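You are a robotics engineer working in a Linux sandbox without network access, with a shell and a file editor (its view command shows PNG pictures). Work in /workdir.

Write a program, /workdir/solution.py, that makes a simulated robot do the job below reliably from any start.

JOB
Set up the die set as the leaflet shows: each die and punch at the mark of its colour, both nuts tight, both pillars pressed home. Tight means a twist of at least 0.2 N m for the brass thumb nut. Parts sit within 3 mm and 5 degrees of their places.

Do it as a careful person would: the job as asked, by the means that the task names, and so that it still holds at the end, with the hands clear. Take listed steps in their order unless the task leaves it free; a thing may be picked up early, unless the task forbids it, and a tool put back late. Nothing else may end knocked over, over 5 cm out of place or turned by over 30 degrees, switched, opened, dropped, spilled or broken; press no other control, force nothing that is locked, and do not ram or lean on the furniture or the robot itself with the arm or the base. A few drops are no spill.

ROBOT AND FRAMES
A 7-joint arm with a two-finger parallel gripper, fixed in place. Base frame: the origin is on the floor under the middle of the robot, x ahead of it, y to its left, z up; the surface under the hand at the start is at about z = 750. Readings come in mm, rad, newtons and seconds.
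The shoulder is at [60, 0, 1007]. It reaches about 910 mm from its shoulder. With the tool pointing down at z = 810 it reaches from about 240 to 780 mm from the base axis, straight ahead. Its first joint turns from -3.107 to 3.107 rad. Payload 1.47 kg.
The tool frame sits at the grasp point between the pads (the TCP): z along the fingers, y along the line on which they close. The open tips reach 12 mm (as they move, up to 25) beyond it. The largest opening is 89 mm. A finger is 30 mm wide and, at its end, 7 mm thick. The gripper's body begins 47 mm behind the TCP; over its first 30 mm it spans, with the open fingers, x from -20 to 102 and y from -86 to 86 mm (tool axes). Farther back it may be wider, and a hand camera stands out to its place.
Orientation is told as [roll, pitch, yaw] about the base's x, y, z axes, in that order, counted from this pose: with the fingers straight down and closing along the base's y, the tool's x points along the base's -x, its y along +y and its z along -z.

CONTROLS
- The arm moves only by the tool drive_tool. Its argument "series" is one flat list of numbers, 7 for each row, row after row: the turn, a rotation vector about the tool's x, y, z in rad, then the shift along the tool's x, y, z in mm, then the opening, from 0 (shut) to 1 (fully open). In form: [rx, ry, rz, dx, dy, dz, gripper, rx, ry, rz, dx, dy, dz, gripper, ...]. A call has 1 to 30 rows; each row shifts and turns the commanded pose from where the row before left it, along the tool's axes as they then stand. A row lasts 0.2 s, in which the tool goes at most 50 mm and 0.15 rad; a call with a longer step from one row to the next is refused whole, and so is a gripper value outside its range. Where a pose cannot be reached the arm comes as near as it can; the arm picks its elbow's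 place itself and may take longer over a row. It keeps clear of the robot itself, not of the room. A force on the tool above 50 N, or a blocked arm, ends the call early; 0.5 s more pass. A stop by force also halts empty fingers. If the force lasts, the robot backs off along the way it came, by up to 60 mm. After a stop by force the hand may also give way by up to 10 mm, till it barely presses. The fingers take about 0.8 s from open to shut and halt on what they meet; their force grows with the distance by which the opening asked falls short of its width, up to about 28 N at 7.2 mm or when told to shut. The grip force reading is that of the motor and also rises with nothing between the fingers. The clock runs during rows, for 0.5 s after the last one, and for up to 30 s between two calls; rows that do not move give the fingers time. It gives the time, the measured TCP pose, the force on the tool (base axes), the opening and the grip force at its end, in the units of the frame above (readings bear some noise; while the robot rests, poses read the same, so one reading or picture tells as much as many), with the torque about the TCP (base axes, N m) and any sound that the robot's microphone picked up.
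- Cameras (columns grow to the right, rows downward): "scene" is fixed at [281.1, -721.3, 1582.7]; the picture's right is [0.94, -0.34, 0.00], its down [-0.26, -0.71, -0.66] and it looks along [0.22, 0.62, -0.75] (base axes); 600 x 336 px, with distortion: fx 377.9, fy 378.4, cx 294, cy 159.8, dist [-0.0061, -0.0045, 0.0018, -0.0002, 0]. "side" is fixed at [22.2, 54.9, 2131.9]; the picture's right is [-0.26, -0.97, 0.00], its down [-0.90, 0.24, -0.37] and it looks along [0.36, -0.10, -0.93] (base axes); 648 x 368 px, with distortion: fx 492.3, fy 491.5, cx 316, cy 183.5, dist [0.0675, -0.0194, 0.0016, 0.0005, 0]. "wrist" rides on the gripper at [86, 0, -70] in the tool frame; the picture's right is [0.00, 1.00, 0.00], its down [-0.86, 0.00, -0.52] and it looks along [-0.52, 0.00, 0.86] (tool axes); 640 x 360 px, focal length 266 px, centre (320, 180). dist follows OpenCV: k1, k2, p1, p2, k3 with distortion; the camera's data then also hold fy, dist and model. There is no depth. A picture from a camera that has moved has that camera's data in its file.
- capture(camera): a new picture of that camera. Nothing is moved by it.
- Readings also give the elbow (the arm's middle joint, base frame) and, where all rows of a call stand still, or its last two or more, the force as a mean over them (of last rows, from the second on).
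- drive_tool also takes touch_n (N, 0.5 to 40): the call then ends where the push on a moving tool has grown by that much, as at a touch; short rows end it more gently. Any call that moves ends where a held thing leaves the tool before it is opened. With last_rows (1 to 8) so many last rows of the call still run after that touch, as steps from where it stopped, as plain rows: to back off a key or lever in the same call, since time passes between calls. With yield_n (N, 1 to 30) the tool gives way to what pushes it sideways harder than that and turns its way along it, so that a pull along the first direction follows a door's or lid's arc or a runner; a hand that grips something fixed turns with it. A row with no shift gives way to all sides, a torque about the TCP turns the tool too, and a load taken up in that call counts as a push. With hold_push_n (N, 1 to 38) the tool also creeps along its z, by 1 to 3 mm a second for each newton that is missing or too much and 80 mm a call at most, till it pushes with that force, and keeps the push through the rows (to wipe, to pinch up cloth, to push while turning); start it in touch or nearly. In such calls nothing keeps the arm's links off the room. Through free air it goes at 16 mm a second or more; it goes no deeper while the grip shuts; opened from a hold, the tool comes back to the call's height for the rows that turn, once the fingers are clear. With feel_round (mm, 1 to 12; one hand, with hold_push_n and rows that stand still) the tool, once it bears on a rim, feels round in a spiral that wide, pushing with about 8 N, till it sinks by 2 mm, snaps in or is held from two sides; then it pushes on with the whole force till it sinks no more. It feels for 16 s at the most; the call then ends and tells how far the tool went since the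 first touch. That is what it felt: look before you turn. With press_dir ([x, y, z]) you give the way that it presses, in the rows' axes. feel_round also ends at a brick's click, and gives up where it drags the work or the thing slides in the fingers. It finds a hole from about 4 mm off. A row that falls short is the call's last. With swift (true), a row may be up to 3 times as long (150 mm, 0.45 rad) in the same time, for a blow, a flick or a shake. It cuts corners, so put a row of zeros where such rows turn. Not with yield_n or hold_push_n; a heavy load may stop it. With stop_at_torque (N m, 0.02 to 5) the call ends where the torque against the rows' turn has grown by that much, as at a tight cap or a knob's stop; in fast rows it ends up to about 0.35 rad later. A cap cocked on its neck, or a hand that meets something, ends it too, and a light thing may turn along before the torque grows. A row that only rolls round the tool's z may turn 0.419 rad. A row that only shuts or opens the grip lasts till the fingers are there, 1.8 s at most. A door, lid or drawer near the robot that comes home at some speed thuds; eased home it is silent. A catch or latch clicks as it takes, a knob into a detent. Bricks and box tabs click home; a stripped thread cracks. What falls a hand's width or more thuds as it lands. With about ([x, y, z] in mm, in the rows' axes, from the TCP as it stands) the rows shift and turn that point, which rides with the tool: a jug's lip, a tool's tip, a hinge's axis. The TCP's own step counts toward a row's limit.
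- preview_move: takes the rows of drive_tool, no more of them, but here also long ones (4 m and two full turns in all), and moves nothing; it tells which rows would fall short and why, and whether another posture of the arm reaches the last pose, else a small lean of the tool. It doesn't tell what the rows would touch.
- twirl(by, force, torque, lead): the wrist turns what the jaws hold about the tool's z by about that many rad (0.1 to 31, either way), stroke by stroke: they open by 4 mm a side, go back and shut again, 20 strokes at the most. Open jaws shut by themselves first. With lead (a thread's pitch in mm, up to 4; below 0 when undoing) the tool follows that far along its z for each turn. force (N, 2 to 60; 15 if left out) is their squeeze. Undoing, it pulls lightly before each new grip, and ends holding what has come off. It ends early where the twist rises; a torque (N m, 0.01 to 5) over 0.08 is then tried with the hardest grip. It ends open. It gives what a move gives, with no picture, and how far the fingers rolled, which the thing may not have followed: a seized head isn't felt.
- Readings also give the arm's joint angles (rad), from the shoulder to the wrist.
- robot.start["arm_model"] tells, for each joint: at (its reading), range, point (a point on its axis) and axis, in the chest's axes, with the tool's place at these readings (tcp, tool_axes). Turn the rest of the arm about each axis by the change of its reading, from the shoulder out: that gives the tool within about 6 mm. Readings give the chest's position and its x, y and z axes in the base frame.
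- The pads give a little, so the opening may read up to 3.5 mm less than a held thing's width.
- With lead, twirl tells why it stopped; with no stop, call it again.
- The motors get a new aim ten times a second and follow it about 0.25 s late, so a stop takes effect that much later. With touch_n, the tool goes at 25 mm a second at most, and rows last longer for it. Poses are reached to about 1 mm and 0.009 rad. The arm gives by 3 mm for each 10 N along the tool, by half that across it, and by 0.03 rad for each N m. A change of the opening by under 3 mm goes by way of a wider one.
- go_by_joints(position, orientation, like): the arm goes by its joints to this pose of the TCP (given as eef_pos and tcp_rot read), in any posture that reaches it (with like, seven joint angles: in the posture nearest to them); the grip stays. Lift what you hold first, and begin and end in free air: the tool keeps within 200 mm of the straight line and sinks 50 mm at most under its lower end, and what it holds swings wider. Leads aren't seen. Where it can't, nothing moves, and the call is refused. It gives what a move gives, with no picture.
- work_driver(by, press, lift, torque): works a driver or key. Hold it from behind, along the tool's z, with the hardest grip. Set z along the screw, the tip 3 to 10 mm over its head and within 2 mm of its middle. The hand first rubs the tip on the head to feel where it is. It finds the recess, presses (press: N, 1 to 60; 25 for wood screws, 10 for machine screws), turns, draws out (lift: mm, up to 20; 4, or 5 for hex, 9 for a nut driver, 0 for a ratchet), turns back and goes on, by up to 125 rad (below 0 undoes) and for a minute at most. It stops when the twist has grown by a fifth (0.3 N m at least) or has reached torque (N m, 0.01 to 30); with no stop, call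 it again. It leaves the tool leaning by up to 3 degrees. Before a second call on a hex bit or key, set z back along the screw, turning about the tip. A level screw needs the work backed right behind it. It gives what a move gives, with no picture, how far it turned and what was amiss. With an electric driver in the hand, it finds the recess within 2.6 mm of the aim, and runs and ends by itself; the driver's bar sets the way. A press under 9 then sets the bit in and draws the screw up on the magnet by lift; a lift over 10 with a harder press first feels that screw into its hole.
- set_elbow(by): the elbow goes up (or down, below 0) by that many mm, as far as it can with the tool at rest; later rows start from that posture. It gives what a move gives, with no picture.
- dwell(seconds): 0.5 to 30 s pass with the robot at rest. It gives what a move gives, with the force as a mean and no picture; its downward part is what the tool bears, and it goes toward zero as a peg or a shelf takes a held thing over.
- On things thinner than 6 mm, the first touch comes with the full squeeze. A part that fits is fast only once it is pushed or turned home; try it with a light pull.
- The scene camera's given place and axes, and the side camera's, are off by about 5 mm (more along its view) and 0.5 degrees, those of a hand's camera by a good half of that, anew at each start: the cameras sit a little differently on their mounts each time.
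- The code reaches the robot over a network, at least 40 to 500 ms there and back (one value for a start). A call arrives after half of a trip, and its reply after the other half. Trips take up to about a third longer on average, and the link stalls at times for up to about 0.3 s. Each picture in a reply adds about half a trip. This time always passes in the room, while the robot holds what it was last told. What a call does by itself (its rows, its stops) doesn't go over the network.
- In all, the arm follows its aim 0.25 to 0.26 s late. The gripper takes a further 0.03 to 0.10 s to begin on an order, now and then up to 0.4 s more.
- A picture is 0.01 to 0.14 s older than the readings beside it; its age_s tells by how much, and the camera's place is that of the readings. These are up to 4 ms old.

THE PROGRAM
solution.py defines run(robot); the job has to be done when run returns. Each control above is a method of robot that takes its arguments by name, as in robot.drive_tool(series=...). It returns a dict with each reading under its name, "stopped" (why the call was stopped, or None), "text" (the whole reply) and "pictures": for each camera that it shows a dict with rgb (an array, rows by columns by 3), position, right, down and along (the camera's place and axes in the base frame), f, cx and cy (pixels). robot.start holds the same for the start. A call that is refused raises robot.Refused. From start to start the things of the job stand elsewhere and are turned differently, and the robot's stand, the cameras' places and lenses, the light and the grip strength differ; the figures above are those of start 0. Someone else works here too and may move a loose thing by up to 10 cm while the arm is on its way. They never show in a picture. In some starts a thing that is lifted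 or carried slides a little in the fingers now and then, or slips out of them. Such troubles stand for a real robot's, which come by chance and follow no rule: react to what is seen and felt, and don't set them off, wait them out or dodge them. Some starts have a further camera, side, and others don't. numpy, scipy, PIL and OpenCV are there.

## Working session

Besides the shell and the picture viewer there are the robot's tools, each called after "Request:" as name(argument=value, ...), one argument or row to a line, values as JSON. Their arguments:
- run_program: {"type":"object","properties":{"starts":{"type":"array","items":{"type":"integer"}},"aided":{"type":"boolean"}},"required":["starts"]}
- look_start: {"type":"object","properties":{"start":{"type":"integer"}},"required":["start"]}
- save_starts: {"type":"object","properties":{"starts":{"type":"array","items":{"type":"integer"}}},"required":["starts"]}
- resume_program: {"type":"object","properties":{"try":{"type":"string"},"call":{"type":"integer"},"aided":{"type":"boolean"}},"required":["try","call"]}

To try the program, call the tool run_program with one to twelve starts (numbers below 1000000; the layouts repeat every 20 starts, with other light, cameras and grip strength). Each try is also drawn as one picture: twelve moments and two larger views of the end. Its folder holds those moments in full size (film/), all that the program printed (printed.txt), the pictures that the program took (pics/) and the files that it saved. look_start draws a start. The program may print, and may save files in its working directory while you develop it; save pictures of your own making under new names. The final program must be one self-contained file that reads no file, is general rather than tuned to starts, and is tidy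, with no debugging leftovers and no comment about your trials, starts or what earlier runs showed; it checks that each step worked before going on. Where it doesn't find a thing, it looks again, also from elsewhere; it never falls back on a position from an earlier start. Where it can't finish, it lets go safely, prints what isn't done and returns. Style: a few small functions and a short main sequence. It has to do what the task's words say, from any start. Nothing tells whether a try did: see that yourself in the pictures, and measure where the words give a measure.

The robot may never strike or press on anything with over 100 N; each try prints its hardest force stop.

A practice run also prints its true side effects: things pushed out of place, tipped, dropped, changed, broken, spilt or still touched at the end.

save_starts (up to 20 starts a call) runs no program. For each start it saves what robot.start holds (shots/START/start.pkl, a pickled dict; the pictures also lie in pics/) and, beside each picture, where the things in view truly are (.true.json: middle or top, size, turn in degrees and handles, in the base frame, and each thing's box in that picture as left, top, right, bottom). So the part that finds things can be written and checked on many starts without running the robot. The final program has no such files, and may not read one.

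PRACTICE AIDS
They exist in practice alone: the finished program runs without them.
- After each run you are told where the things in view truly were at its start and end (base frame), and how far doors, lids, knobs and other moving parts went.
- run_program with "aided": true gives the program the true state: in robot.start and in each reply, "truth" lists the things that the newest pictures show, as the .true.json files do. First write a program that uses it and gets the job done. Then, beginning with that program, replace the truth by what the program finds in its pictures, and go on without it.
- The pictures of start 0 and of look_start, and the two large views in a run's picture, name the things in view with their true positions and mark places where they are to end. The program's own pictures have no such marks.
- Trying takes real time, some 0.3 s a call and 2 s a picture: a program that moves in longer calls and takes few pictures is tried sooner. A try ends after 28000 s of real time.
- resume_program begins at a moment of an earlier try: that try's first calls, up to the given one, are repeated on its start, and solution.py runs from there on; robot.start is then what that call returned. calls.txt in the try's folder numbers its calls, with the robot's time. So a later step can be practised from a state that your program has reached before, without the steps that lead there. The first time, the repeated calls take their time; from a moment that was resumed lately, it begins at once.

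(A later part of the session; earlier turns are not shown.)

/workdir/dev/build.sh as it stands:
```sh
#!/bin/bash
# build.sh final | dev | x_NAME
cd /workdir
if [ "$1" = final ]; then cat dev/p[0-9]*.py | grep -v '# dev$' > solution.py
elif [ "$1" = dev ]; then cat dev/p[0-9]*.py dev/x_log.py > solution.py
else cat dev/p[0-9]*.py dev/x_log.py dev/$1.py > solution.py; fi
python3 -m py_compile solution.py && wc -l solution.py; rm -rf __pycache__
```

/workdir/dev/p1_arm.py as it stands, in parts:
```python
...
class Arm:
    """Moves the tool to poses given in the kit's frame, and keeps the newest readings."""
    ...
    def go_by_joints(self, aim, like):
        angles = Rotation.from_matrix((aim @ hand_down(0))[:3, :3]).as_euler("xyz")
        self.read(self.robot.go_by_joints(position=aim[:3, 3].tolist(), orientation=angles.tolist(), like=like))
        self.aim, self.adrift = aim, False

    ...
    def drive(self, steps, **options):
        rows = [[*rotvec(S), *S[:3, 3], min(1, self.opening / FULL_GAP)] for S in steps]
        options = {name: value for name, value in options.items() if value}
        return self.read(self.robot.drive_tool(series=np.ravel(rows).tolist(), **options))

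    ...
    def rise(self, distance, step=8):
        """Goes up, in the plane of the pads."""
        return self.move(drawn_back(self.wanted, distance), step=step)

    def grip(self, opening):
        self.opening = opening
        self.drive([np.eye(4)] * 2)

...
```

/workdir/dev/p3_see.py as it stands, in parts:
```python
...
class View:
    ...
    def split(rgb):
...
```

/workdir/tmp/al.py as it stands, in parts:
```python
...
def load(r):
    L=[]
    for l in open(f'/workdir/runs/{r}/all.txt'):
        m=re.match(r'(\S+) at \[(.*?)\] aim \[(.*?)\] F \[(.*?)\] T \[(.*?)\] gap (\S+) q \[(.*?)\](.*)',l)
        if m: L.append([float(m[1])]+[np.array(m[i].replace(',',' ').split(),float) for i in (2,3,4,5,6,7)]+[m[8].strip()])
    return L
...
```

```bash
cd /workdir && cat dev/p3*.py dev/p4*.py
```

```text
# ---------------------------------------------------------------- seeing

CAMERA = shift(86.2, 0, -69.6) @ turn(-0.5434 * Y) @ turn(np.pi / 2 * Z)
STROKES = [np.uint8((abs(cells @ across) < 0.55) & (norm(cells, axis=2) < 25))
           for cells in [box(range(-25, 26), range(-25, 26), [0]).reshape(51, 51, 3)] for across in CIRCLE[:10]]


class View:
    """A picture of the hand camera, with one layer for each look."""

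    def __init__(self, arm, picture):
        self.arm, self.layers = arm, self.split(np.asarray(picture["rgb"], np.float32))
        self.rgb = picture["rgb"]  # dev
        self.focal, self.centre = picture["f"], np.array([picture["cx"], picture["cy"]]) - 0.5
        self.given = np.eye(4)
        self.given[:3, :3] = Rotation.from_matrix(np.transpose([picture[k] for k in ("right", "down", "along")])).as_matrix()
        self.given[:3, 3] = arm.measured[:3, 3] - self.given[:3, :3] @ inv(CAMERA)[:3, 3]
        self.clear = self.beside_fingers(arm.gap)

    def beside_fingers(self, gap):
        clear = np.zeros_like(self.layers["dark"])
        clear[2:-2, 2:-2] = 1
        for side, (near, far, thick) in product((1, -1), ((-0.7, 19, 9), (18, 41, 14), (39, 55, 21), (52, 66, 45))):
            corners = box((-15.7, 15.7), side * (gap / 2 + np.array([-0.7, thick])), tip_reach(gap) - np.array([near, far]))
            pixels = self.pixels(apply(inv(CAMERA @ self.arm.mount), corners))
            cv2.fillConvexPoly(clear, cv2.convexHull(pixels.round().astype(np.int32)), 0)
        return clear

    @staticmethod
    def split(rgb):
        grey = rgb.mean(2)
        plain = (np.ptp(rgb, axis=2) < 0.3 * grey) & (grey > 40) & (grey < 135)
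        if plain.sum() > 5000:
            rgb = rgb / np.median(rgb[plain] / grey[plain, None], 0)
        hue = cv2.cvtColor(cv2.GaussianBlur(rgb, (0, 0), 0.6), cv2.COLOR_RGB2HSV)[..., 0]
        chroma = np.maximum(np.ptp(rgb, axis=2) - 0.17 * rgb.min(2) - 4, 0)
        layers = {"dark": 100 * np.log(280 / (cv2.GaussianBlur(grey, (0, 0), 0.5) + 25)), "light": rgb.max(2)}
        for name, middle in HUES.items():
            width, gain = (12, 1) if middle < 90 else (35, 1.6)
            layers[name] = gain * chroma * np.clip((width - abs((hue - middle + 180) % 360 - 180)) / 3, 0, 1)
        layers = {name: cv2.convertScaleAbs(layer) for name, layer in layers.items()}
        smooth = cv2.medianBlur(layers["dark"], 3)
        layers["blot"] = smooth - np.max([cv2.morphologyEx(smooth, cv2.MORPH_OPEN, line) for line in STROKES], 0)
        return layers

    @property
    def pose(self):
        return inv(self.arm.kit) @ self.given @ self.arm.mount

    def pixels(self, local):
        return local[..., :2] / np.maximum(local[..., 2:], 1) * self.focal + self.centre

    def project(self, points):
        local = apply(inv(self.pose), points.reshape(-1, 3))
        return self.pixels(local).astype(np.float32).reshape(*points.shape[:-1], 2)

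    def sees(self, point, colour):
        """Whether a thing there is in the picture and, if it may be brass, not white with glare."""
        ring = self.project(point + 10 * CIRCLE)
        glare = colour == "yellow" and np.mean(sample(self.layers["dark"], ring) < 12) > 0.25
        return sample(self.clear, ring).mean() > 0.7 and not glare

    def mask(self, colour, pixels):
        """How surely these pixels show the colour, from 0 to 1."""
        if colour == "dark":
            return np.minimum(sample(self.layers["blot"], pixels) / 35, 1)
        return np.minimum(sample(self.layers[colour], pixels) / (0.3 * sample(self.layers["light"], pixels) + 8), 1)


def sample(layer, pixels):
    values = cv2.remap(layer, pixels.reshape(len(pixels), -1, 2), None, cv2.INTER_LINEAR)
    return values.reshape(pixels.shape[:-1]).astype(np.float32)


def outline(shape, T, view):
    """The edge samples that the view can see: their places, the ways across them, their looks."""
    eye = apply(inv(T), view.pose[:3, 3])[0]
    sight = unit(eye - shape.points)
    wall, face = (shape.outs * sight).sum(1), (shape.faces * sight).sum(1)
    shown = np.flatnonzero(np.where(shape.side, abs(wall) < 0.087 * norm(sight[:, :2], axis=1),
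                                    np.where(shape.rim, (wall > 0) != (face > 0), face > 0.35)))
    points, sight = shape.points[shown], sight[shown]
    across = unit(np.cross(sight, shape.tangents[shown]))
    across *= np.sign((across * (shape.outs + shape.faces * shape.rim[:, None])[shown]).sum(1))[:, None]
    rays = points[:, None] + sight[:, None] * np.array([2, 4, 7, 11, 16, 22, 29, 38])[:, None]
    world = apply(T, rays)
    hidden = world[..., 2] < GROUND.under(world) - 3
    for radius, low, high, _ in shape.drums:
        hidden |= (norm(rays[..., :2], axis=2) < radius - 0.6) & (abs(rays[..., 2] - (low + high) / 2) < (high - low) / 2 - 0.6)
    points, across = apply(T, points), across @ T[:3, :3].T
    ends = view.project(points[:, None] + across[:, None] * np.array([-1.5, 1.5])[:, None])
    keep = ~hidden.any(1) & (sample(view.clear, ends).min(1) > 0)
    return points[keep], across[keep], shape.looks[shown][keep]


def find_edges(shape, colour, T, view, span):
    """For each visible sample: how far across it the picture's edge lies, how plain that is (0 to 1), its weight."""
    points, across, looks = outline(shape, T, view)
    offsets, plain = np.zeros((2, len(points)))
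    steps = np.linspace(-span, span, 31)
    pixel = norm(points - view.pose[:3, 3], axis=1)[:, None] / view.focal
    for look in set(looks):
        which = np.flatnonzero(looks == look)
        inner, outer = (view.project(points[which, None] + across[which, None] * (steps + side * pixel[which])[..., None])
                        for side in ((1.2, -1.2) if look == "bare" else (-1.2, 1.2)))
        name = {"colour": colour, "bare": colour, "steel": "dark", "brass": "dark"}.get(look, look)
        inside = sample(view.layers[name], inner)
        drop = (inside - sample(view.layers[name], outer)) * sample(view.clear, inner) * sample(view.clear, outer)
        drop = abs(drop) if look in ("steel", "brass") else np.maximum(drop, 0)
        best = np.argmax(drop * np.exp(-(steps / span) ** 2), 1)
        rows = np.arange(len(which))
        peak = drop[rows, best]
        near = np.maximum(drop - 0.7 * peak[:, None], 1e-9) * (abs(steps - steps[best, None]) < 2 * pixel[which])
        offsets[which] = near @ steps / near.sum(1)
        plain[which] = np.minimum(peak / (16 if name == "dark" else 0.3 * inside[rows, best] + 8), 1)
    return points, across, offsets, plain, np.where(np.isin(looks, ("steel", "brass")) & (colour != "dark"), 0.3, 1)


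# The ways in which a fit may move, one to a row: so far along, and about, x, y and z.
FREE = np.diag([20.0, 20, 20, 1, 1, 1])
UNTILTED, LEVEL = FREE[[0, 1, 2, 5]], FREE[[0, 1, 5]]


def solve(rows, offsets, weights, play, span):
    """The small motion, within the given play, that explains the offsets."""
    rows, amounts = rows @ play.T, np.zeros(len(play))
    for scale in (1, 0.5, 0.25):
        weighted = rows.T * weights / (1 + ((offsets - rows @ amounts) / (scale * span)) ** 2) ** 2
        amounts = np.linalg.solve(weighted @ rows + span ** 2 * np.eye(len(play)), weighted @ offsets)
    return amounts @ play


def fit(shape, colour, T, views, play=FREE, spans=(7, 5, 4, 3, 2, 2)):
    """Moves pose T till the shape's edges lie on the pictures'; gives it with the share that do."""
    for span in spans:
        found = [find_edges(shape, colour, T, view, span) for view in views]
        if sum(len(edges[0]) for edges in found) < 12:
            return T, 0.0
        points, across, offsets, plain, weights = map(np.concatenate, zip(*found))
        middle = points.mean(0)
        rows = np.hstack([across, np.cross(points - middle, across)])
        motion = solve(rows, offsets, plain * weights, play, span)
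        T = shift(*middle + motion[:3]) @ turn(motion[3:]) @ shift(*-middle) @ T
    return T, np.average(plain * np.exp(-(offsets - rows @ motion) ** 2), weights=weights)


def find_marks(view):
    """The kit's pose in the present frame, and the marks' colours in the order of POCKETS."""
    grid = np.stack(np.meshgrid(np.arange(-300, 300), np.arange(-450, 450), [0], indexing="ij"), -1)[:, :, 0]
    grid = grid + view.pose[:3, 3] * (1, 1, 0) + BASE_TOP * Z
    spots = []
    for colour in COLOURS:
        flat = view.mask(colour, view.project(grid)) > 0.5
        _, _, stats, middles = cv2.connectedComponentsWithStats(flat.astype(np.uint8))
        spots.append([grid[0, 0, :2] + m[::-1] for s, m in zip(stats, middles) if 180 < s[4] < 560])
    for row in map(np.array, product(*spots)):
        order = np.argsort(-row[:, 1])
        along = unit(row[order[0]] - row[order[3]])
        if abs(row[order] - row.mean(0) - np.outer(POCKETS, along)).max() < 3:
            kit = shift(*row.mean(0), 0) @ turn(Z * np.arctan2(-along[0], along[1])) @ shift(38, 0, 0)
            return kit, [COLOURS[i] for i in order]
    return None, None


def base_shape(colours):
    return Shape([], [(13.5, y, BASE_TOP, "dark") for y in POCKETS] + [(8, y, BASE_TOP, "dark") for y in PILLAR_HOLES], None,
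                 [(0, 0, BASE_TOP, 48, 140, "steel")] + [(-38, y, BASE_TOP, 7, 12, c) for y, c in zip(POCKETS, colours)])


def calibrate(arm, base, views):
    """Fits the kit's frame and the camera's mount together; gives the share of edges that fit."""
    play = np.diag([20, 20, 20, 0, 0, 1, 8, 8, 8, 0.03, 0.03, 0.03])
    for span in (7, 5, 3, 2, 1.5, 1.5):
        found = [find_edges(base, None, np.eye(4), view, span) for view in views]
        rows = []
        for view, (points, across, *_) in zip(views, found):
            R, eye = view.pose[:3, :3], view.pose[:3, 3]
            rows.append(np.hstack([across, np.cross(points, across), -across @ R, -np.cross(points - eye, across) @ R]))
        rows, (_, _, offsets, plain, _) = np.vstack(rows), map(np.concatenate, zip(*found))
        motion = solve(rows, offsets, plain, play, span)
        arm.kit = arm.kit @ shift(*motion[:3]) @ turn(motion[3:6])
        arm.mount = arm.mount @ shift(*motion[6:9]) @ turn(motion[9:])
    return float(np.mean(plain * np.exp(-(offsets - rows @ motion) ** 2)))


# ---------------------------------------------------------------- finding the parts

def table_grid(step, heights):
    return np.stack(np.meshgrid(np.arange(-430, 200, step), np.arange(-480, 600, step), heights, indexing="ij"), -1)


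def blend(views, grid, reading):
    """The mean over the views of a reading at the grid's points, with the nearer views counting more."""
    total, weight = 0, 0.1
    for view in views:
        pixels = view.project(grid)
        trust = sample(view.clear, pixels) * np.minimum(330 / norm(grid - view.pose[:3, 3], axis=-1), 1) ** 6
        total, weight = total + trust * reading(view, pixels), weight + trust
    return total / weight


def find_lumps(views, colour, relief):
    """The places at which the views agree on a lump of this colour above the relief, plainest first."""
    grid = table_grid(4, np.arange(2, 100, 4))
    mask = blend(views, grid, lambda view, pixels: view.mask(colour, pixels))
    lump, spots = ndimage.gaussian_filter(mask ** 3 * relief.free(grid), (1.8, 1.8, 1.2), mode="constant"), []
    while len(spots) < 14 and lump.max() > 0.03:
        spots.append(grid[np.unravel_index(lump.argmax(), lump.shape)])
        lump[norm(grid[:, :, 0, :2] - spots[-1][:2], axis=2) < 22] = 0
    return spots


def find_bars(views, half_x, half_y, relief):
    """Poses of level rectangles of this size, above the relief, along whose sides the views agree on edges."""
    heights, found = (10, 21, 32, 45), []
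    grid = table_grid(2, heights)

    def slopes(view, pixels):
        flat = sample(view.layers["dark"], pixels)
        slope = sum(way * np.gradient(flat, axis=axis) for axis, way in enumerate((1, 1j)))
        return slope ** 2 / (abs(slope) ** 2 + 36)
    edges = blend(views, grid, slopes) * relief.free(grid)
    ticks = np.arange(-640, 640, 2)
    square = box(ticks, ticks, [0]).reshape(len(ticks), -1, 3)
    for angle in np.radians(np.arange(0, 180, 2)):
        turned = apply(turn(Z * angle), square)
        cells = np.float32((turned - grid[0, 0, 0])[..., 1::-1] / 2)
        for level, height in enumerate(heights):
            aligned = sample(np.float32((edges[..., level] * np.exp(-2j * angle)).real), cells)
            sides = cv2.dilate(cv2.blur(aligned, (half_y, 1)), np.ones((3, 1)))
            ends = cv2.dilate(cv2.blur(-aligned, (1, half_x)), np.ones((1, 7)))
            score = (np.minimum(np.roll(sides, half_x // 2, 0), np.roll(sides, -half_x // 2, 0))
                     + 0.2 * (np.roll(ends, half_y // 2, 1) + np.roll(ends, -half_y // 2, 1)))
            for _ in range(3):
                i, j = np.unravel_index(score.argmax(), score.shape)
                found.append((score[i, j], shift(*turned[i, j, :2], height) @ turn(Z * angle)))
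                cv2.circle(score, (int(j), int(i)), 20, 0, -1)
    bars = []
    for _, T in sorted(found, key=lambda f: -f[0])[:300]:
        if all(norm((T - B)[:3, 3]) > 9 or abs(T[:3, 0] @ B[:3, 1]) > 0.1 for B in bars):
            bars.append(T)
    return bars[:25]


def overlap(shape, colour, T, views):
    """How well the part's coloured silhouette and the pictures' patches of that colour cover each other."""
    both = either = 1e-9
    for view in views:
        eye, middle = apply(inv(T), view.pose[:3, 3])[0], view.project(apply(T, shape.head * Z))[0]
        scale = view.focal / norm(eye - shape.head * Z) / 2
        patches = [(radius, (low, high), look != "steel") for radius, low, high, look in shape.drums]
        patches = patches if eye[2] > shape.neck else patches[::-1]
        if eye[2] > shape.height and "bare" in shape.looks:
            patches.append((8, [shape.height], False))
        drawn = np.zeros((96, 96), np.uint8)
        for radius, ends, coloured in patches:
            rims = view.project(apply(T, np.vstack([radius * CIRCLE + z * Z for z in ends])))
            cv2.fillConvexPoly(drawn, cv2.convexHull(np.int32((rims - middle) / scale + 48.5)), int(coloured))
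        pixels = np.float32((np.indices((96, 96)).T - 48) * scale + middle)
        near, mask = cv2.dilate(drawn, np.ones((17, 17))) * sample(view.clear, pixels), view.mask(colour, pixels) > 0.6
        both, either = both + (near * (drawn & mask)).sum(), either + (near * (drawn | mask)).sum()
    return both / (either + 1)


def resting_poses(shape, spot):
    """The ways in which a round part rests on a level surface, with its head's middle at the spot."""
    lying = [turn(Z * a) @ turn(Y * (np.pi / 2 - shape.lying_tilt)) for a in np.arange(12 // (1 + shape.reversible)) * np.pi / 6]
    standing = [np.eye(4)] + [turn(Y * np.pi)] * (not shape.reversible)
    return [shift(*spot) @ T @ shift(0, 0, -shape.head) for T in standing + lying]


def unlikely(shape, T):
    """A penalty for a pose that floats in the air or is sunk into the kit."""
    points = apply(T, shape.points)
    above = points[:, 2] - GROUND.under(points)
    return 0.1 * (above.min() > 5) + 0.1 * (points[:, 2].min() < -4) + 0.5 * np.mean(above[shape.points[:, 2] > shape.neck] < -3)


def nearest(views, point, colour):
    return sorted((v for v in views if v.sees(point, colour)), key=lambda v: norm(v.pose[:3, 3] - point))[:4]


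def best_fit(shape, colour, guesses, views):
    """The best fit from these level poses, as (score, pose). Resting flat on board or table is favoured."""
    def rated(bonus, T, score):
        if not shape.long:
            score += (0.25 if colour == "dark" else 0.5) * (overlap(shape, colour, T, views) ** 2 - score)
        return score + bonus - unlikely(shape, T), T
    head, found = apply(guesses[0], shape.head * Z)[0], [(0, guesses[0])]
    views = nearest(views, head, colour)
    rough = [rated(0, *fit(shape, colour, T, views, UNTILTED, (7, 5, 3))) for T in guesses if len(views) > 1]
    for _, T in sorted(rough, key=lambda f: -f[0])[:3]:
        found.append(rated(0, *fit(shape, colour, T, views, FREE, (12, 9) * bool(shape.slab) + (7, 5, 4, 3, 2, 2))))
        found.append(rated(0.02, *fit(shape, colour, T, views, UNTILTED, (3, 2, 2))))
        T = found[-1][1]
        for rise in (-shape.lowest(T), BOARD - shape.lowest(T)):
            if abs(rise) < 4:
                found.append(rated(0.05, *fit(shape, colour, shift(0, 0, rise) @ T, views, LEVEL, (3, 2, 2))))
    return max(found, key=lambda f: f[0])


def find_leaflet(views):
    """The pose of the leaflet, which leans back behind the board."""
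    leaning = turn(-np.pi / 2 * Z) @ turn(1.08 * X) @ shift(0, 150, -12)
    fits = [fit(SHAPES["leaflet"], "paper", shift(*foot) @ leaning, views, LEVEL, (16, 12, 8, 5, 3))
            for foot in box((106, 118, 130, 142), range(-90, 170, 20), [0])]
    return max(fits, key=lambda f: f[1])[0]
```

```bash
cd /workdir && cat dev/p5*.py dev/x_log.py; cat tmp/sub.py tmp/tr.sh tmp/lg.sh tmp/al.py tmp/t4.py
```

```text
# ---------------------------------------------------------------- planning

@lru_cache(64)
def hand_points(gap):
    """Points of the fingers, tips first, and of the rest of the hand, in the tool's frame."""
    def steps(a, b):
        return np.linspace(a, b, int(abs(b - a) / 12) + 2)
    fingers = [box(np.linspace(-15, 15, 7), side * (gap / 2 + np.linspace(0, thick, 3)), [tip_reach(gap) - back])
               for back in range(0, 56, 3) for side in (1, -1)
               for thick in [7.5 if back < 18 else 12.5 if back < 39 else 19]]
    knuckles = box(steps(-18, 18), steps(-gap / 2 - 40, gap / 2 + 40), (-33, -55, -75))
    camera = apply(CAMERA, box(steps(-14, 14), steps(-14, 14), (2, -12, -26)))
    rod, plug = np.linspace((40, 0, -115), (80, 0, -80), 6), box((-53, -42), steps(-22, 22), steps(-82, -132))
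    barrel = [CIRCLE * ((38, 54, 0) if z > -190 else 60) + (6, 0, z) for z in steps(-85, -300)]
    return np.vstack(fingers), np.vstack([knuckles, camera, rod, plug, *barrel])


class Room:
    """Rates tool poses by the arm's strain and by how near the hand comes to things."""

    def __init__(self, arm, parts):
        self.arm, self.relief = arm, Relief(parts)
        self.grown = {r: cv2.dilate(self.relief.top, cv2.getStructuringElement(cv2.MORPH_ELLIPSE, (2 * r + 1,) * 2))
                      for r in (1, 2, 4, 7, 14)}

    def headroom(self, points, *radii):
        """For each radius, the least height of the points over whatever stands that near them."""
        cells = self.relief.cells(points)
        return np.array([(points[..., 2] - self.grown[radius][cells]).min(-1) for radius in radii])

    def crowding(self, points, radii, easy, least):
        close, *wider = self.headroom(points, *radii)
        return ramp(-close, -easy, -least) + sum(0.7 * (room < least) for room in wider)

    def rate(self, tools, gap, cost=0.0, limit=np.inf, level=True):
        """Adds what each tool pose costs, up to the limit. Only level jaws can come down round a part."""
        fingers, body = hand_points(gap)
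        terms = (lambda T: ramp(np.arccos(np.clip(-T[:, 2, 2], -1, 1)), 0.5, 1.15) + ramp(abs(T[:, 2, 1]) * level, 0, 0.33),
                 lambda T: self.crowding(apply(T, fingers[:42]), [1], 3, 1.2) + 0.03 * (1 - T[:, 0, 0]),
                 lambda T: self.arm.strain(np.array([T, shift(0, 0, 100) @ T])).max(0),
                 lambda T: self.crowding(apply(T, fingers), (1, 2, 4, 7), 1.3, 1.2),
                 lambda T: self.crowding(apply(T, body), (7, 14), 12, 3))
        cost = cost + np.zeros(len(tools))
        for term in terms:
            live = cost < limit
            if live.any():
                cost[live] += term(tools[live])
        return cost

    def roomy_spots(self, near):
        """Two level places on the board or the table, well away from everything and not far from a point."""
        spots = box(range(-270, -90, 10), range(-300, 340, 10), [0])
        spots[:, 2] = self.relief.under(spots)
        bumps = cv2.morphologyEx(self.relief.top, cv2.MORPH_GRADIENT, np.ones((3, 3)))
        space = ndimage.distance_transform_edt((bumps == 0) & (self.relief.top <= BOARD))[self.relief.cells(spots)]
        merit = np.minimum(space, 55) - 0.03 * abs(norm(spots - near, axis=1) - 100) + 0.03 * spots[:, 0]
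        first = spots[merit.argmax()]
        return [shift(*first), shift(*spots[np.argmax(merit - 20 * (norm(spots - first, axis=1) < 150))])]

    def raised(self, T, height):
        """The way up from pose T to this height; past 100 mm it draws in as far as the arm needs."""
        rise = max(0, height - T[2, 3])
        inward = -unit((self.arm.kit @ T)[:3, 3] * (1, 1, 0))
        tops = np.array([shift(*inward * draw + rise * Z) @ T for draw in range(0, 150, 10)])
        return [shift(0, 0, min(rise, 100)) @ T, tops[np.isfinite(self.arm.strain(tops)).argmax()]]

    def route(self, A, B, points):
        """The way up from A, and down to B, that takes these points of the hand well over everything."""
        for height in range(80, 400, 15):
            up, down = self.raised(A, height), self.raised(B, height)[::-1]
            across = inv(self.arm.kit) @ glide(self.arm.kit @ up[1], self.arm.kit @ down[0], 10)
            swept = apply(np.array([up[1], *across]), points)
            if self.headroom(swept, 14).min() > 16 and swept[..., 2].min() > 80:
                break
        return up, down


@lru_cache(None)
def grasps(shape):
    """The ways to grip a shape, as (cost, the tool's pose in the shape's frame, width), best first."""
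    found = []
    for radius, low, high, _ in [(shape.slab[0], 0, 12, None)] if shape.slab else shape.drums:
        middle, reach = max((low + high) / 2, high - 18), tip_reach(2 * radius)
        axis = np.outer(np.arange(low + 0.25, high, 0.5), Z)
        wider = shape.points[abs(shape.points[:, 0]) > radius + 1]
        for pitch, x, depth in product(np.radians(range(-180, 180, 5)), range(-12, 13, 3), (-2, 0, 2, 4, 6, 8, 11)):
            G = shift(0, 0, middle) @ hand_down(np.pi / 2) @ turn(Y * pitch) @ shift(-x, 0, depth - reach)
            held, in_the_way = (np.sum((abs(p[:, 0]) < 15 + margin) & (p[:, 2] < reach + margin)) / 2
                                for p, margin in ((apply(inv(G), axis), -1.3), (apply(inv(G), wider), 2.5)))
            if held >= 3.5 and not in_the_way:
                loose = ((16 if shape.height > 60 else 7) / held) ** 2
                found.append((loose + abs(pitch) + abs(x) / 20 + depth / 50 + 2 * (radius < shape.radius), G, 2 * radius))
    for x, depth in () if shape.long else product(range(-10, 11, 5), (0, 3, 6)):
        by_the_ends = shift(0, 0, shape.height / 2) @ turn(X * np.pi / 2) @ shift(-x, 0, depth - tip_reach(shape.height))
        found.append((5 + abs(x) / 20 - depth / 5, by_the_ends, shape.height))
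    return sorted(found, key=lambda grasp: grasp[0])


@dataclass
class Plan:
    """Where the tool takes a part and where it leaves it, how it holds it, and how deep the part goes in."""
    cost: float = np.inf
    take: np.ndarray = None
    leave: np.ndarray = None
    grasp: np.ndarray = None
    width: float = 0
    depth: float = 0
    final: bool = False


def improve(best, room, part, goals, handicap):
    """The cheapest plan that leaves the part at one of these goals, if it beats the best so far."""
    shape = part.shape
    spins = np.array([turn(Z * a) for a in np.radians(range(0, 360, 180 if shape.slab else 10))])
    pose = part.pose if shape.slab else part.pose @ turn(Z * np.arctan2(part.pose[2, 1], part.pose[2, 0]))
    poses = [pose] + [pose @ shift(0, 0, shape.height) @ turn(Y * np.pi)] * shape.reversible
    asides = [0] if shape.long else [0, 2, -2] + [4, -4] * int(abs(pose[2, 2]) < 0.5)
    starts, start_costs = map(np.array, zip(*[(T @ spin @ shift(aside, 0, 0), 0.5 * abs(aside))
                                              for T, spin, aside in product(poses, spins, asides)]))
    ends, end_costs, depths = map(np.array, zip(*[
        (shift(0, 0, drop) @ T @ spin, 0.3 * drop, depth - drop) for T in goals
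        for depth in -room.headroom(apply(T, shape.points), 2) for drop in np.arange(0, np.clip(depth - 6, 4, 10), 3)
        for spin in spins]))
    for cost, G, width in grasps(shape):
        if handicap + cost < best.cost:
            take = room.rate(starts @ G, width + 7, handicap + cost + start_costs, best.cost)
            if take.min() < best.cost:
                total = room.rate(ends @ G, width + 5, take.min() + end_costs, best.cost)
                end = total.argmin()
                if total[end] < best.cost:
                    best = Plan(total[end] - 0.2, starts[take.argmin()] @ G, ends[end] @ G, G, width, depths[end], not handicap)
    return best


def make_plan(room, part, aside=False):
    """A plan that seats the part or else brings it to a roomy place, upright or on its side."""
    shape, spots = part.shape, room.roomy_spots(part.head)
    racked = [shift(x, y, BOARD) for x, y in RACK_HOLES if room.headroom(np.array([[x, y, 40]]), 14) > 0]
    standing = racked if part.kind == "punch" else spots
    tipped = [turn(X * side * (np.pi / 2 - shape.lying_tilt)) @ shift(0, 0, -shape.height / 2) for side in (1, -1)]
    lying = [spot @ shift(0, 0, -shape.lowest(T)) @ T for spot in spots for T in tipped]
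    seats = [] if aside else [shift(0, 0, THREAD * (part.kind == "nut")) @ part.goal]
    plan = Plan()
    for goals, handicap in ((seats, 0), (standing, 3 + 2 * part.stops), ([] if shape.slab else lying, 7 + 4 * part.stops)):
        goals = [T for T in goals if not handicap or apart(shape, T, part.pose) > 10]
        plan = improve(plan, room, part, goals, handicap) if goals else plan
    return plan if plan.width else None


def plan_roll(room, part):
    """Where the shut fingers come down on a lying part, and the stroke that rolls it out of a tight spot."""
    across = unit(np.cross(Z, part.pose[:3, 2]))
    way = min((across, -across), key=lambda way: room.grown[7][room.relief.cells(part.head + np.outer(range(8, 30), way))].sum())
    leans = [0 * X, *(0.15 * CIRCLE[::2]), *(0.3 * CIRCLE[::2])]
    tools, costs, strokes = map(np.array, zip(*[
        (shift(*part.head + ahead * way) @ turn(lean) @ hand_down(np.arctan2(way[1], way[0]) + yaw)
         @ shift(0, 0, -tip_reach(0) - part.shape.radius), 0.4 * ahead + 3 * norm(lean), 2 * (12 - ahead) * way)
        for ahead, lean, yaw in product((0, 3, 6), leans, (0, np.pi))]))
    costs = room.rate(tools, 0, costs)
    if np.isinf(costs.min()) or abs(part.pose[2, 2]) > 0.5:
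        raise Trouble("there is no room to grip it")
    return tools[costs.argmin()], strokes[costs.argmin()]

import pickle,time
LOG=open('log.txt','a')
np.set_printoptions(precision=1,suppress=True,linewidth=200)
T0=time.time()
def log(*a): print(*a,file=LOG,flush=True)
TRUTH=[];HAND=[]
def _snap(self):
    r=self.arm.robot.capture(camera="wrist"); TRUTH[:]=r.get('truth',[]); _snap.n+=1; _snap.pic={k:v for k,v in r['pictures']['wrist'].items() if k!='rgb'}
    return View(self.arm,r["pictures"]["wrist"])
_snap.n=0
Bench.snap=_snap
def _true(b,part,T):
    c=apply(T,Z*{'guide plate':8}.get(part.kind,part.shape.height/2))[0]
    L=[(apply(inv(b.arm.kit),np.array(t['centre']))[0]-c,t) for t in TRUTH if part.kind in t['name']]
    tilt=round(np.degrees(np.arccos(T[2,2].clip(-1,1))))
    if not L: return f'tilt {tilt}'
    e,t=min(L,key=lambda l:norm(l[0])); return f'tilt {tilt} true{e} {t["tilt"]}'
def log_pose(b,part,tag): log(f'[{b.arm.reply["t"]:.0f}s p{_snap.n} cpu{time.process_time():.0f} wall{time.time()-T0:.0f}]',part,tag,part.pose[:3,3],_true(b,part,part.pose))
def log_held(b,part,held,seen,score):
    h=Z*part.shape.head
    log(f'  in hand p{_snap.n} {score:.2f}',(apply(seen,h)-apply(held,h))[0],'rot',np.degrees(rotvec(seen@inv(held))[1]).round(1),'gap',b.arm.gap,'|',_true(b,part,b.arm.pose@held))
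    HAND.append((_snap.n,part.kind,part.colour,held,b.arm.kit,b.arm.mount,{k:b.arm.reply[k] for k in('tcp_rot','eef_pos','finger_gap','ft_force')},_snap.pic,[t for t in TRUTH if part.kind in t['name']])); pickle.dump(HAND,open('hand.pkl','wb'))
def log_arm(a,tag,ref):
    r=a.reply; log('  ',tag,r['t'],(a.pose-ref)[:3,3],'F',np.array(r.get('mean force',a.force)),'gap',a.gap,(r['stopped'] or '')[:70],[l for l in r['text'].split('\n') if l.startswith(('heard','fingers rolled','the tool'))] or '')
def log_plan(part,p): log('  plan %.1f'%p.cost,'w',p.width,'pitch',np.degrees(np.arccos(-p.grasp[2,2])).round(),'lean',*[np.degrees(np.arccos(-T[2,2].clip(-1,1))).round() for T in (p.take,p.leave)],'to',(p.leave@inv(p.grasp))[:3,3],(p.leave@inv(p.grasp))[2,2].round(1))
ALL=open('all.txt','a')
_read=Arm.read
def _rd(self,r):
    _read(self,r)
    print(r['t'],'at',self.pose[:3,3],'aim',self.wanted[:3,3] if hasattr(self,'aim') else '','F',self.force,'T',r['ft_torque'],'gap',self.gap,'q',np.array(r['joint angles']),(r.get('stopped') or '')[:150],[l for l in r['text'].split('\n') if l.startswith(('heard','fingers rolled','the tool'))] or '',file=ALL,flush=True)
    return r
Arm.read=_rd
def sub(f,*pairs):
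    s=open(f).read()
    for a,b in zip(pairs[::2],pairs[1::2]):
        assert a in s,(f,a); s=s.replace(a,b)
    open(f,'w').write(s)
def cut(f,a,b,new):
    s=open(f).read(); i=s.index(a); j=s.index(b,i) if b else len(s); open(f,'w').write(s[:i]+new+s[j:])
#!/bin/bash
# tr.sh run pattern before after
grep -B${3:-4} -A${4:-1} -E "TROUBLE.*$2" runs/$1/log.txt | sed -e 's/ cpu[0-9]* wall[0-9]*//; s/stopped in row \([0-9]*\): the force on the tool changed.*/touch@\1/; s/stopped in row 10: it sank.*; /sank /; s/  */ /g' | cut -c1-170
#!/bin/bash
# lg.sh run t0 t1
awk -v a=$2 -v b=$3 '/^\[/{t=substr($1,2)+0} t>=a&&t<=b' runs/$1/log.txt | sed -e 's/ cpu[0-9]* wall[0-9]*//; s/stopped in row \([0-9]*\): the force on the tool changed.*/touch@\1/; s/stopped in row 10: it sank.*; /sank /; s/the tool went since the first touch//; s/  */ /g' | grep -v '^ trouble' | cut -c1-150
import re,sys,numpy as np
np.set_printoptions(precision=1,suppress=True)
def load(r):
    L=[]
    for l in open(f'/workdir/runs/{r}/all.txt'):
        m=re.match(r'(\S+) at \[(.*?)\] aim \[(.*?)\] F \[(.*?)\] T \[(.*?)\] gap (\S+) q \[(.*?)\](.*)',l)
        if m: L.append([float(m[1])]+[np.array(m[i].replace(',',' ').split(),float) for i in (2,3,4,5,6,7)]+[m[8].strip()])
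    return L
def short(s):
    s=re.sub(r'stopped in row (\d+): the force on the tool changed.*got',r'touch@\1',s); return s[:110]
if __name__=='__main__':
    L=load(sys.argv[1]); t0,t1=map(float,sys.argv[2:4])
    for a,b in zip(L,L[1:]):
        if t0<=a[0]<=t1: print(a[0],a[1].round().astype(int),'e',a[1]-b[2],'F',a[3].round().astype(int),a[5][0],a[6],short(a[7]))
import sys; sys.path.insert(0,'dev')
import off
from off import *
def play(a,steps,leaf,show=5):
    P=[p for st in steps for p in st]+[Part('leaflet','paper',None,leaf,True)]; out=[]
    for st in steps:
        todo=sorted(st,key=lambda p:p.pose[2,2]>.9); fails=0
        while todo and fails<12:
            p=todo[0]; t=time.time()
            pl=make_plan(Room(a,[q for q in P if q is not p]),p)
            if not pl:
                out.append(f'NONE {p} {p.head.round()} {p.pose[:3,2]}')
                dist=lambda o:norm((apply(o.pose,o.shape.points)-p.head)[:,:2],axis=1).min()
                near=sorted((q for q in P if q is not p and not q.done and dist(q)<120),key=dist)
                for n,q in enumerate(near,1):
                    if make_plan(Room(a,[r for r in P if r not in [p]+near[:n]]),p):
                        pl=make_plan(Room(a,[r for r in P if r is not q]),q,q.kind!=p.kind)
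                        if pl: p=q; break
                else:
                    try:
                        tool,st_=plan_roll(Room(a,[q for q in P if q is not p]),p); p.pose=shift(*st_/2)@p.pose; out.append(f'ROLL {st_}'); fails+=2
                    except Trouble: todo=todo[1:]+todo[:1]; fails+=6
                    continue
            lean=[round(np.degrees(np.arccos(-T[2,2].clip(-1,1)))) for T in (pl.grasp,pl.take,pl.leave)]
            end=pl.leave@inv(pl.grasp)
            if pl.cost>show or not pl.final or time.time()-t>8: out.append(f'{p} {pl.cost:.1f} w{pl.width} {lean} {"d%.0f"%(end[2,3]-p.goal[2,3]) if pl.final else "STOP"+str(end[[0,1,2,2],[3,3,3,2]].round().astype(int))} {time.time()-t:.0f}s')
            if pl.final: todo.remove(p); p.pose=p.goal; p.done=True
            else:
                low=p.shape.lowest(end); p.pose=shift(0,0,(12 if low>11 else 0)-low)@end; fails+=1; p.stops+=1
        for p in todo: p.pose=p.goal; out.append(f'FAILED {p}')
    return out
if __name__=='__main__':
  for s in sys.argv[1:]:
    kit,S=pickle.load(open(f'tmp/lay{s}.pkl','rb')); a=Fake(); a.kit=kit; t0=time.time()
    print(s,' | '.join(play(a,[[Part(*p) for p in st] for st in S],pickle.load(open('tmp/leaflets.pkl','rb'))[int(s)])),round(time.time()-t0),flush=True)
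```

```bash
cd /workdir && ls runs | tail -9; head -c 1200 runs/018_start51/calls.txt; echo; wc -l runs/018_start51/calls.txt runs/018_start51/all.txt; awk '{print $0}' runs/018_start51/calls.txt | grep -oE '(drive_tool|capture|go_by_joints|set_elbow|twirl)' | sort | uniq -c; tail -3 runs/018_start51/log.txt
```

```text
017_start3
018_start42
018_start47
018_start50
018_start51
018_start53
018_start54
018_start56
018_start57
1 3.2 s go_by_joints
2 5.8 s drive_tool
3 7.1 s drive_tool
4 7.2 s capture
5 9.5 s drive_tool
6 10.9 s drive_tool
7 11.0 s capture
8 15.8 s drive_tool
9 17.1 s drive_tool
10 17.2 s capture
11 22.7 s drive_tool
12 24.0 s drive_tool
13 24.1 s capture
14 29.6 s drive_tool
15 30.9 s drive_tool
16 31.0 s capture
17 37.2 s drive_tool
18 38.3 s set_elbow
19 39.7 s drive_tool
20 39.8 s capture
21 42.0 s drive_tool
22 43.4 s drive_tool
23 43.5 s capture
24 45.7 s drive_tool
25 47.1 s drive_tool
26 47.2 s capture
27 49.6 s drive_tool
28 50.9 s drive_tool
29 51.0 s capture
30 53.4 s drive_tool
31 54.8 s drive_tool
32 54.8 s capture
33 57.2 s drive_tool
34 58.6 s drive_tool
35 58.7 s capture
36 60.9 s drive_tool
37 62.3 s drive_tool
38 62.4 s capture
39 64.8 s drive_tool
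40 66.2 s drive_tool
41 66.3 s capture
42 68.8 s drive_tool
43 70.1 s drive_tool
44 70.2 s capture
45 72.8 s drive_tool
46 74.1 s drive_tool
47 74.2 s capture
48 76.8 s drive_tool
49 78.2 s drive_tool
50 78.2 s capture
51 80.5 s drive_tool
52 81.4 s set_elbow
53 82.7 s drive_tool
54 82.8 s capture
55 85.4 s drive_tool
56 86.8 s drive_tool
57 86.8 s capture
58 89.3 s drive_tool
59 90.7 s drive_tool
60 90.8 s capture
61 93.2 s d
   964 runs/018_start51/calls.txt
   714 runs/018_start51/all.txt
  1678 total
    251 capture
    639 drive_tool
     11 go_by_joints
     57 set_elbow
      6 twirl
   down 1919.6 [ 0.5  0.8 -0.5] F [-1.7  0.7 -1.8] gap 43.9 stopped in row 16: the force on the tool changed by as much as was ask 
  bar striker plate 0.7
[1937s p250 cpu159 wall1789] striker plate inspect [  0.3   0.2 103.5] tilt 0 true[-0.  -0.1  0.8] 0
```

```bash
cd /workdir && cat > tmp/dr.py <<'E'
import sys; sys.path.insert(0,'tmp')
from al import *
import glob,collections
D=collections.defaultdict(list); J=[]; EL=[]
for r in sorted(glob.glob('runs/018*')):
    r=r.split('/')[1]
    L=load(r); C=[l.split() for l in open(f'runs/{r}/calls.txt')]
    kinds={float(c[1]):c[3] for c in C if c[3]!='capture'}
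    n=99; pe=None
    for i,(a,b) in enumerate(zip(L,L[1:])):
        k=kinds.get(a[0]); e=a[1]-b[2]
        if k=='go_by_joints':
            n=0
            if i>1: J.append(abs(a[6]-L[i-1][6]).max())
        else: n+=1
        if not a[7] and np.linalg.norm(a[3])<3 and abs(e).max()>0:
            D[min(n,12)].append(e)
            if pe is not None: D[k].append(e-pe)
            pe=e
        else: pe=None
for k,v in D.items(): v=np.array(v); print(k,len(v),v.mean(0),v.std(0),abs(v).max(0))
print(np.sort(J)[-10:])
E
python3 tmp/dr.py
```

```text
0 91 [ 0.   0.1 -0. ] [0.3 0.4 0.3] [0.8 1.2 0.9]
1 89 [ 0.  -0.1  0.1] [0.5 0.6 0.5] [2.1 3.7 2.3]
drive_tool 5387 [-0.  0. -0.] [2.6 2.8 1.1] [44.5 96.8 18.4]
2 89 [ 3.8 -1.9  0.1] [12.4 14.6  0.6] [46.1 97.   2.7]
3 89 [-0.2  0.   0. ] [0.7 0.8 0.7] [2.5 3.4 2.5]
4 89 [-0.1 -0.   0.2] [0.7 0.8 0.7] [2.6 3.5 2.2]
5 89 [-0.1  0.1  0.2] [0.6 0.7 0.7] [1.5 1.7 2.1]
6 89 [-0.1  0.2  0.3] [0.7 0.9 0.9] [1.8 2.8 2.7]
7 89 [-0.1  0.3  0.2] [0.7 0.9 0.8] [2.  3.6 2.3]
8 89 [-0.1  0.2  0.2] [0.7 0.9 0.8] [2.1 3.6 2. ]
9 84 [-0.3  0.1 -0. ] [0.9 0.8 0.8] [4.  3.4 4.3]
10 86 [-0.2 -0.1  0. ] [0.9 0.8 0.8] [2.8 2.4 4. ]
11 85 [-0.5 -0.  -0.4] [1.9 0.8 2.9] [12.1  2.6 19.1]
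12 5357 [-0.1  0.1  0.3] [1.5 1.2 1.8] [24.  12.1 18.5]
set_elbow 668 [0. 0. 0.] [0.3 0.3 0.3] [1.6 1.3 1.3]
go_by_joints 83 [ 0.1 -0.2  0.2] [0.9 1.2 1. ] [3.2 4.8 3.6]
[0.1 0.1 0.1 0.1 0.1 0.1 0.1 0.1 0.1 0.1]
```

```bash
cd /workdir && for r in runs/018*; do echo $r; grep -B1 ' felt ' $r/log.txt | grep -v '^--' | sed -e 's/stopped in row \([0-9]*\): the force on the tool changed.*/touch@\1/; s/  */ /g' | cut -c1-110; done | head -90
```

```text
runs/018_start42
 down 294.2 [ 0.2 -0.3 14.6] F [-0.4 0. -1.7] gap 24.7 touch@12
 felt 304.8 [-0.8 0.4 -0.9] F [-0.3 0.2 0.4] gap 24.7 
 down 419.3 [ 0.6 -0.2 28.1] F [-0.3 -0.2 -2.2] gap 19.6 touch@17
 felt 430.8 [-0.6 0.9 -2.6] F [-0. 0.2 1. ] gap 18.2 
 down 1110.7 [ 1.3 -0.2 5.5] F [ 0. -0.4 0.1] gap 25.7 touch@13
 felt 1121.0 [ 1.7 -0.1 -1. ] F [-0.2 -0.3 0.9] gap 25.4 
runs/018_start47
 down 867.3 [ 1. 0.3 29.8] F [-1.8 -0.8 0.6] gap 18.2 touch@17
 felt 873.5 [0.5 0.5 0.1] F [-0.3 -0.2 1.3] gap 18.2 
 down 1006.1 [ 1.1 0.1 24.7] F [-1.4 0.5 -3. ] gap 47.9 touch@8
 felt 1018.6 [-0.4 0.1 0.5] F [ 0.2 -0. -1.8] gap 47.9 
runs/018_start50
 down 1282.0 [ 1.2 -0.3 5.6] F [0.1 0.1 0.7] gap 26.1 touch@12
 felt 1287.4 [0.2 0.2 0. ] F [-0.2 0.1 1.1] gap 26.1 
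 down 2305.3 [0.1 0.6 6.5] F [ 0.3 0.5 -1. ] gap 23.6 touch@22
 felt 2310.7 [ 0.3 -0.7 -0.2] F [-0.2 0.1 0.6] gap 23.6 
runs/018_start51
 down 262.9 [ 0.1 -0.2 6.2] F [ 1.9 -0.7 -0.3] gap 24.7 touch@13
 felt 267.9 [ 0.6 -1. -2.9] F [-0.1 -0.1 0.5] gap 24.7 
 down 949.1 [ 1.5 -0.6 7.8] F [-0.4 0.1 0. ] gap 24.9 touch@11
 felt 958.2 [-0.6 0.2 1.1] F [-0.2 0. 1.2] gap 24.9 
 down 1354.2 [1. 0.3 2.6] F [-0.3 -0.3 -0.7] gap 21.4 touch@13
 felt 1363.8 [-1.3 0.9 -0.2] F [-0.1 0.1 1.6] gap 21.2 
 down 1421.4 [0.9 0.3 2.5] F [-0.9 0.7 0.4] gap 22.0 touch@12
 felt 1432.4 [-1. -0.3 0.1] F [0.3 0.3 1.3] gap 22.0 
 down 1712.1 [-1.7 0.1 7.4] F [2.9 0.3 1.1] gap 23.7 touch@23
 felt 1717.2 [-0.1 0.6 0.3] F [0. 0.1 0.6] gap 23.7 
 down 1779.8 [ 0.7 -0.4 7.3] F [-0.7 0.6 0.2] gap 23.9 touch@22
 felt 1785.1 [0.1 0.3 0.7] F [-0.3 0.1 0.6] gap 23.9 
runs/018_start53
 down 566.5 [-1. 0.2 29.6] F [ 2.4 -0.5 -0.7] gap 19.9 touch@17
 felt 589.3 [-0.7 -1.2 -0.4] F [8.6 9.4 1.5] gap 19.9 
 down 1300.3 [ 1.4 -0.1 43.2] F [-0.7 -0.1 -0.8] gap 19.5 touch@12
 felt 1308.3 [0.5 0.5 0.3] F [-0.5 0.1 1.3] gap 19.5 
 down 2598.4 [ 1.1 -1.5 35.5] F [ 0. -0.2 0.5] gap 14.2 touch@5
 felt 2612.0 [ 2. 7.1 -36.2] F [0.9 0. 0.8] gap 13.5 
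runs/018_start54
 down 2011.7 [0.9 0.9 2.8] F [-0.5 0.7 -0.7] gap 20.9 touch@12
 felt 2021.1 [-1.4 0.7 0.4] F [-0.2 0. 1.5] gap 20.9 
 down 2147.4 [0.5 0.2 5.6] F [ 2.1 -1.7 -0.4] gap 23.2 touch@23
 felt 2168.0 [-0.9 -1.4 -1.1] F [ 5.8 -1.9 1.1] gap 23.2 
runs/018_start56
 down 624.5 [-0.9 1.5 36.6] F [ 2.9 0. -1. ] gap 18.6 touch@13
 felt 631.6 [-0. 1.9 -1.6] F [-0. -0.1 1. ] gap 18.6 
 down 747.6 [-0.5 0.6 14.5] F [ 0.6 -1. -2.9] gap 47.8 touch@11
 felt 768.8 [ 0.3 2.2 -5. ] F [ 1.3 1.5 -1.2] gap 47.8 
 down 1667.0 [1. 0.6 3.5] F [-0.7 0.2 1. ] gap 22.1 touch@11
 felt 1678.9 [-1.2 -0.4 -0.2] F [0.1 0.3 1.6] gap 22.1 
 down 1968.4 [ 0. -0.3 5.3] F [ 0. 0.3 -0.8] gap 23.7 touch@22
 felt 1988.7 [-0.8 -0.5 -3.5] F [3.7 2.3 1.3] gap 23.7 
runs/018_start57
 down 477.7 [ 0.1 -0.3 14.6] F [-0.2 -0.1 -1.6] gap 24.5 touch@12
 felt 498.5 [-0.6 -1.4 0.2] F [ 8.5 10.8 0.8] gap 24.5 
 down 2541.0 [-1.1 0. 5.3] F [-0.6 -0.4 -1.8] gap 23.7 touch@22
 felt 2561.4 [-2.9 -1.4 -1.7] F [5.4 1.2 1.6] gap 23.7 
 down 2694.4 [0.7 0.6 6.2] F [-0.7 0. 0. ] gap 23.6 touch@23
 felt 2715.2 [-2.1 -0.5 -1.2] F [ 6.2 -3.4 1.1] gap 23.6 
```

```bash
cd /workdir && grep -E ' (477.7|49[0-9]\.[0-9]|500\.[0-9]) s' runs/018_start57/calls.txt; cat > dev/x_relieve.py <<'E'

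def run(robot):
    a=Arm(robot); a.opening=0
    def p(t): print(t,a.reply['t'],a.measured[:3,3],a.force,a.reply['ft_torque'],a.gap,a.reply['stopped'])
    p('start')
    a.go_by_joints(a.measured,list(a.reply['joint angles'])); p('gbj')
    a.drive([np.eye(4)]*3); p('still'); print(a.reply['text'])
    a.grip(30); p('open')
    a.rise(30,step=5); p('up')
E
dev/build.sh x_relieve
```

```text
249 477.7 s drive_tool
250 495.8 s drive_tool
251 498.5 s drive_tool
252 500.4 s drive_tool
1249 solution.py
```

Request:
resume_program(
  try="018_start57",
  call=251,
)

```text
start 57: the program ran to its end; ended at 505 s after 4 calls; force stops 0; side effects: none; picture: runs/019_start57/film.png
truly, at the start (base frame, mm): red die middle [570.0, 367.0, 777.0], turned -179.0 degrees; stripper sleeve middle [440.0, 205.0, 762.0], turned -175.0 degrees; red punch middle [735.0, 323.0, 771.0], turned 17.0 degrees; yellow die middle [558.0, 243.0, 777.0], turned 110.0 degrees; stripper sleeve middle [483.0, 265.0, 774.0], turned 24.0 degrees; yellow punch middle [744.0, 488.0, 776.0], turned -165.0 degrees; green die middle [498.0, 449.0, 777.0], turned 100.0 degrees; stripper sleeve middle [611.0, 447.0, 774.0], turned -49.0 degrees; green punch middle [725.0, 233.0, 788.0], turned 110.0 degrees; blue die middle [527.0, 310.0, 777.0], turned -90.0 degrees; stripper sleeve middle [440.0, 411.0, 762.0], turned 56.0 degrees; blue punch middle [770.0, 386.0, 776.0], turned -128.0 degrees; guide plate middle [524.0, -227.0, 778.0], turned -90.0 degrees; spacer ring middle [772.0, -160.0, 759.0], turned 90.0 degrees; spacer ring middle [444.0, -165.0, 759.0], turned -135.0 degrees; striker plate middle [444.0, 59.0, 781.0], turned -5.0 degrees
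truly, at the end (base frame, mm): red die middle [662.0, 109.0, 783.0], turned 122.0 degrees; stripper sleeve middle [440.0, 205.0, 762.0], turned -175.0 degrees; red punch middle [745.0, 327.0, 771.0], turned 7.0 degrees; yellow die middle [662.0, 73.0, 783.0], turned -52.0 degrees; stripper sleeve middle [483.0, 265.0, 774.0], turned 24.0 degrees; yellow punch middle [744.0, 488.0, 776.0], turned -165.0 degrees; green die middle [662.0, 37.0, 783.0], turned 21.0 degrees; stripper sleeve middle [611.0, 447.0, 774.0], turned -49.0 degrees; green punch middle [725.0, 233.0, 788.0], turned 110.0 degrees; blue die middle [527.0, 310.0, 777.0], turned -90.0 degrees; stripper sleeve middle [440.0, 411.0, 762.0], turned 56.0 degrees; blue punch middle [770.0, 386.0, 776.0], turned -128.0 degrees; guide plate middle [524.0, -227.0, 778.0], turned -90.0 degrees; spacer ring middle [772.0, -160.0, 759.0], turned 90.0 degrees; spacer ring middle [444.0, -165.0, 759.0], turned -135.0 degrees; striker plate middle [444.0, 59.0, 781.0], turned -5.0 degrees
start 498.5 [661.2  34.2 814.2] [ 8.6 11.5  0.2] [0.31, -0.23, -0.04] 24.4 None
gbj 499.6 [661.5  34.2 814.2] [-0.3  0.3 -1.6] [0.0, 0.05, -0.03] 24.4 None
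still 500.9 [661.4  34.3 814.2] [ 0.5  0.7 -0.5] [0.02, -0.04, 0.02] 24.4 None
t: 500.9
eef_pos: [661.4, 34.3, 814.2]
tcp_rot: [-0.026, -0.014, 1.763]
ft_force: [0.5, 0.7, -0.5]
mean force: [0.31, 0.42, -0.06]
ft_torque: [0.02, -0.04, 0.02]
finger_gap: 24.4
gripper_force: 28.2
joint angles: [0.284, 0.618, -0.281, 1.667, 0.236, 0.866, 1.283]
elbow: [266.9, 43.4, 1217.2]
joints allow a turn about the tool's z of: [2.094, -5.061]
chest position: [-0.2, -0.1, 1006.8]
chest axes: [[1.0, 0.0, 0.0], [0.0, 1.0, 0.0], [0.0, 0.0, 1.0]]
open 502.2 [661.4  34.3 814.2] [ 0.4 -0.1  0.7] [0.0, -0.06, 0.01] 30.1 None
up 504.5 [660.1  34.1 844.5] [-0.5  0.4  0.1] [-0.02, 0.0, -0.02] 30.1 None
```

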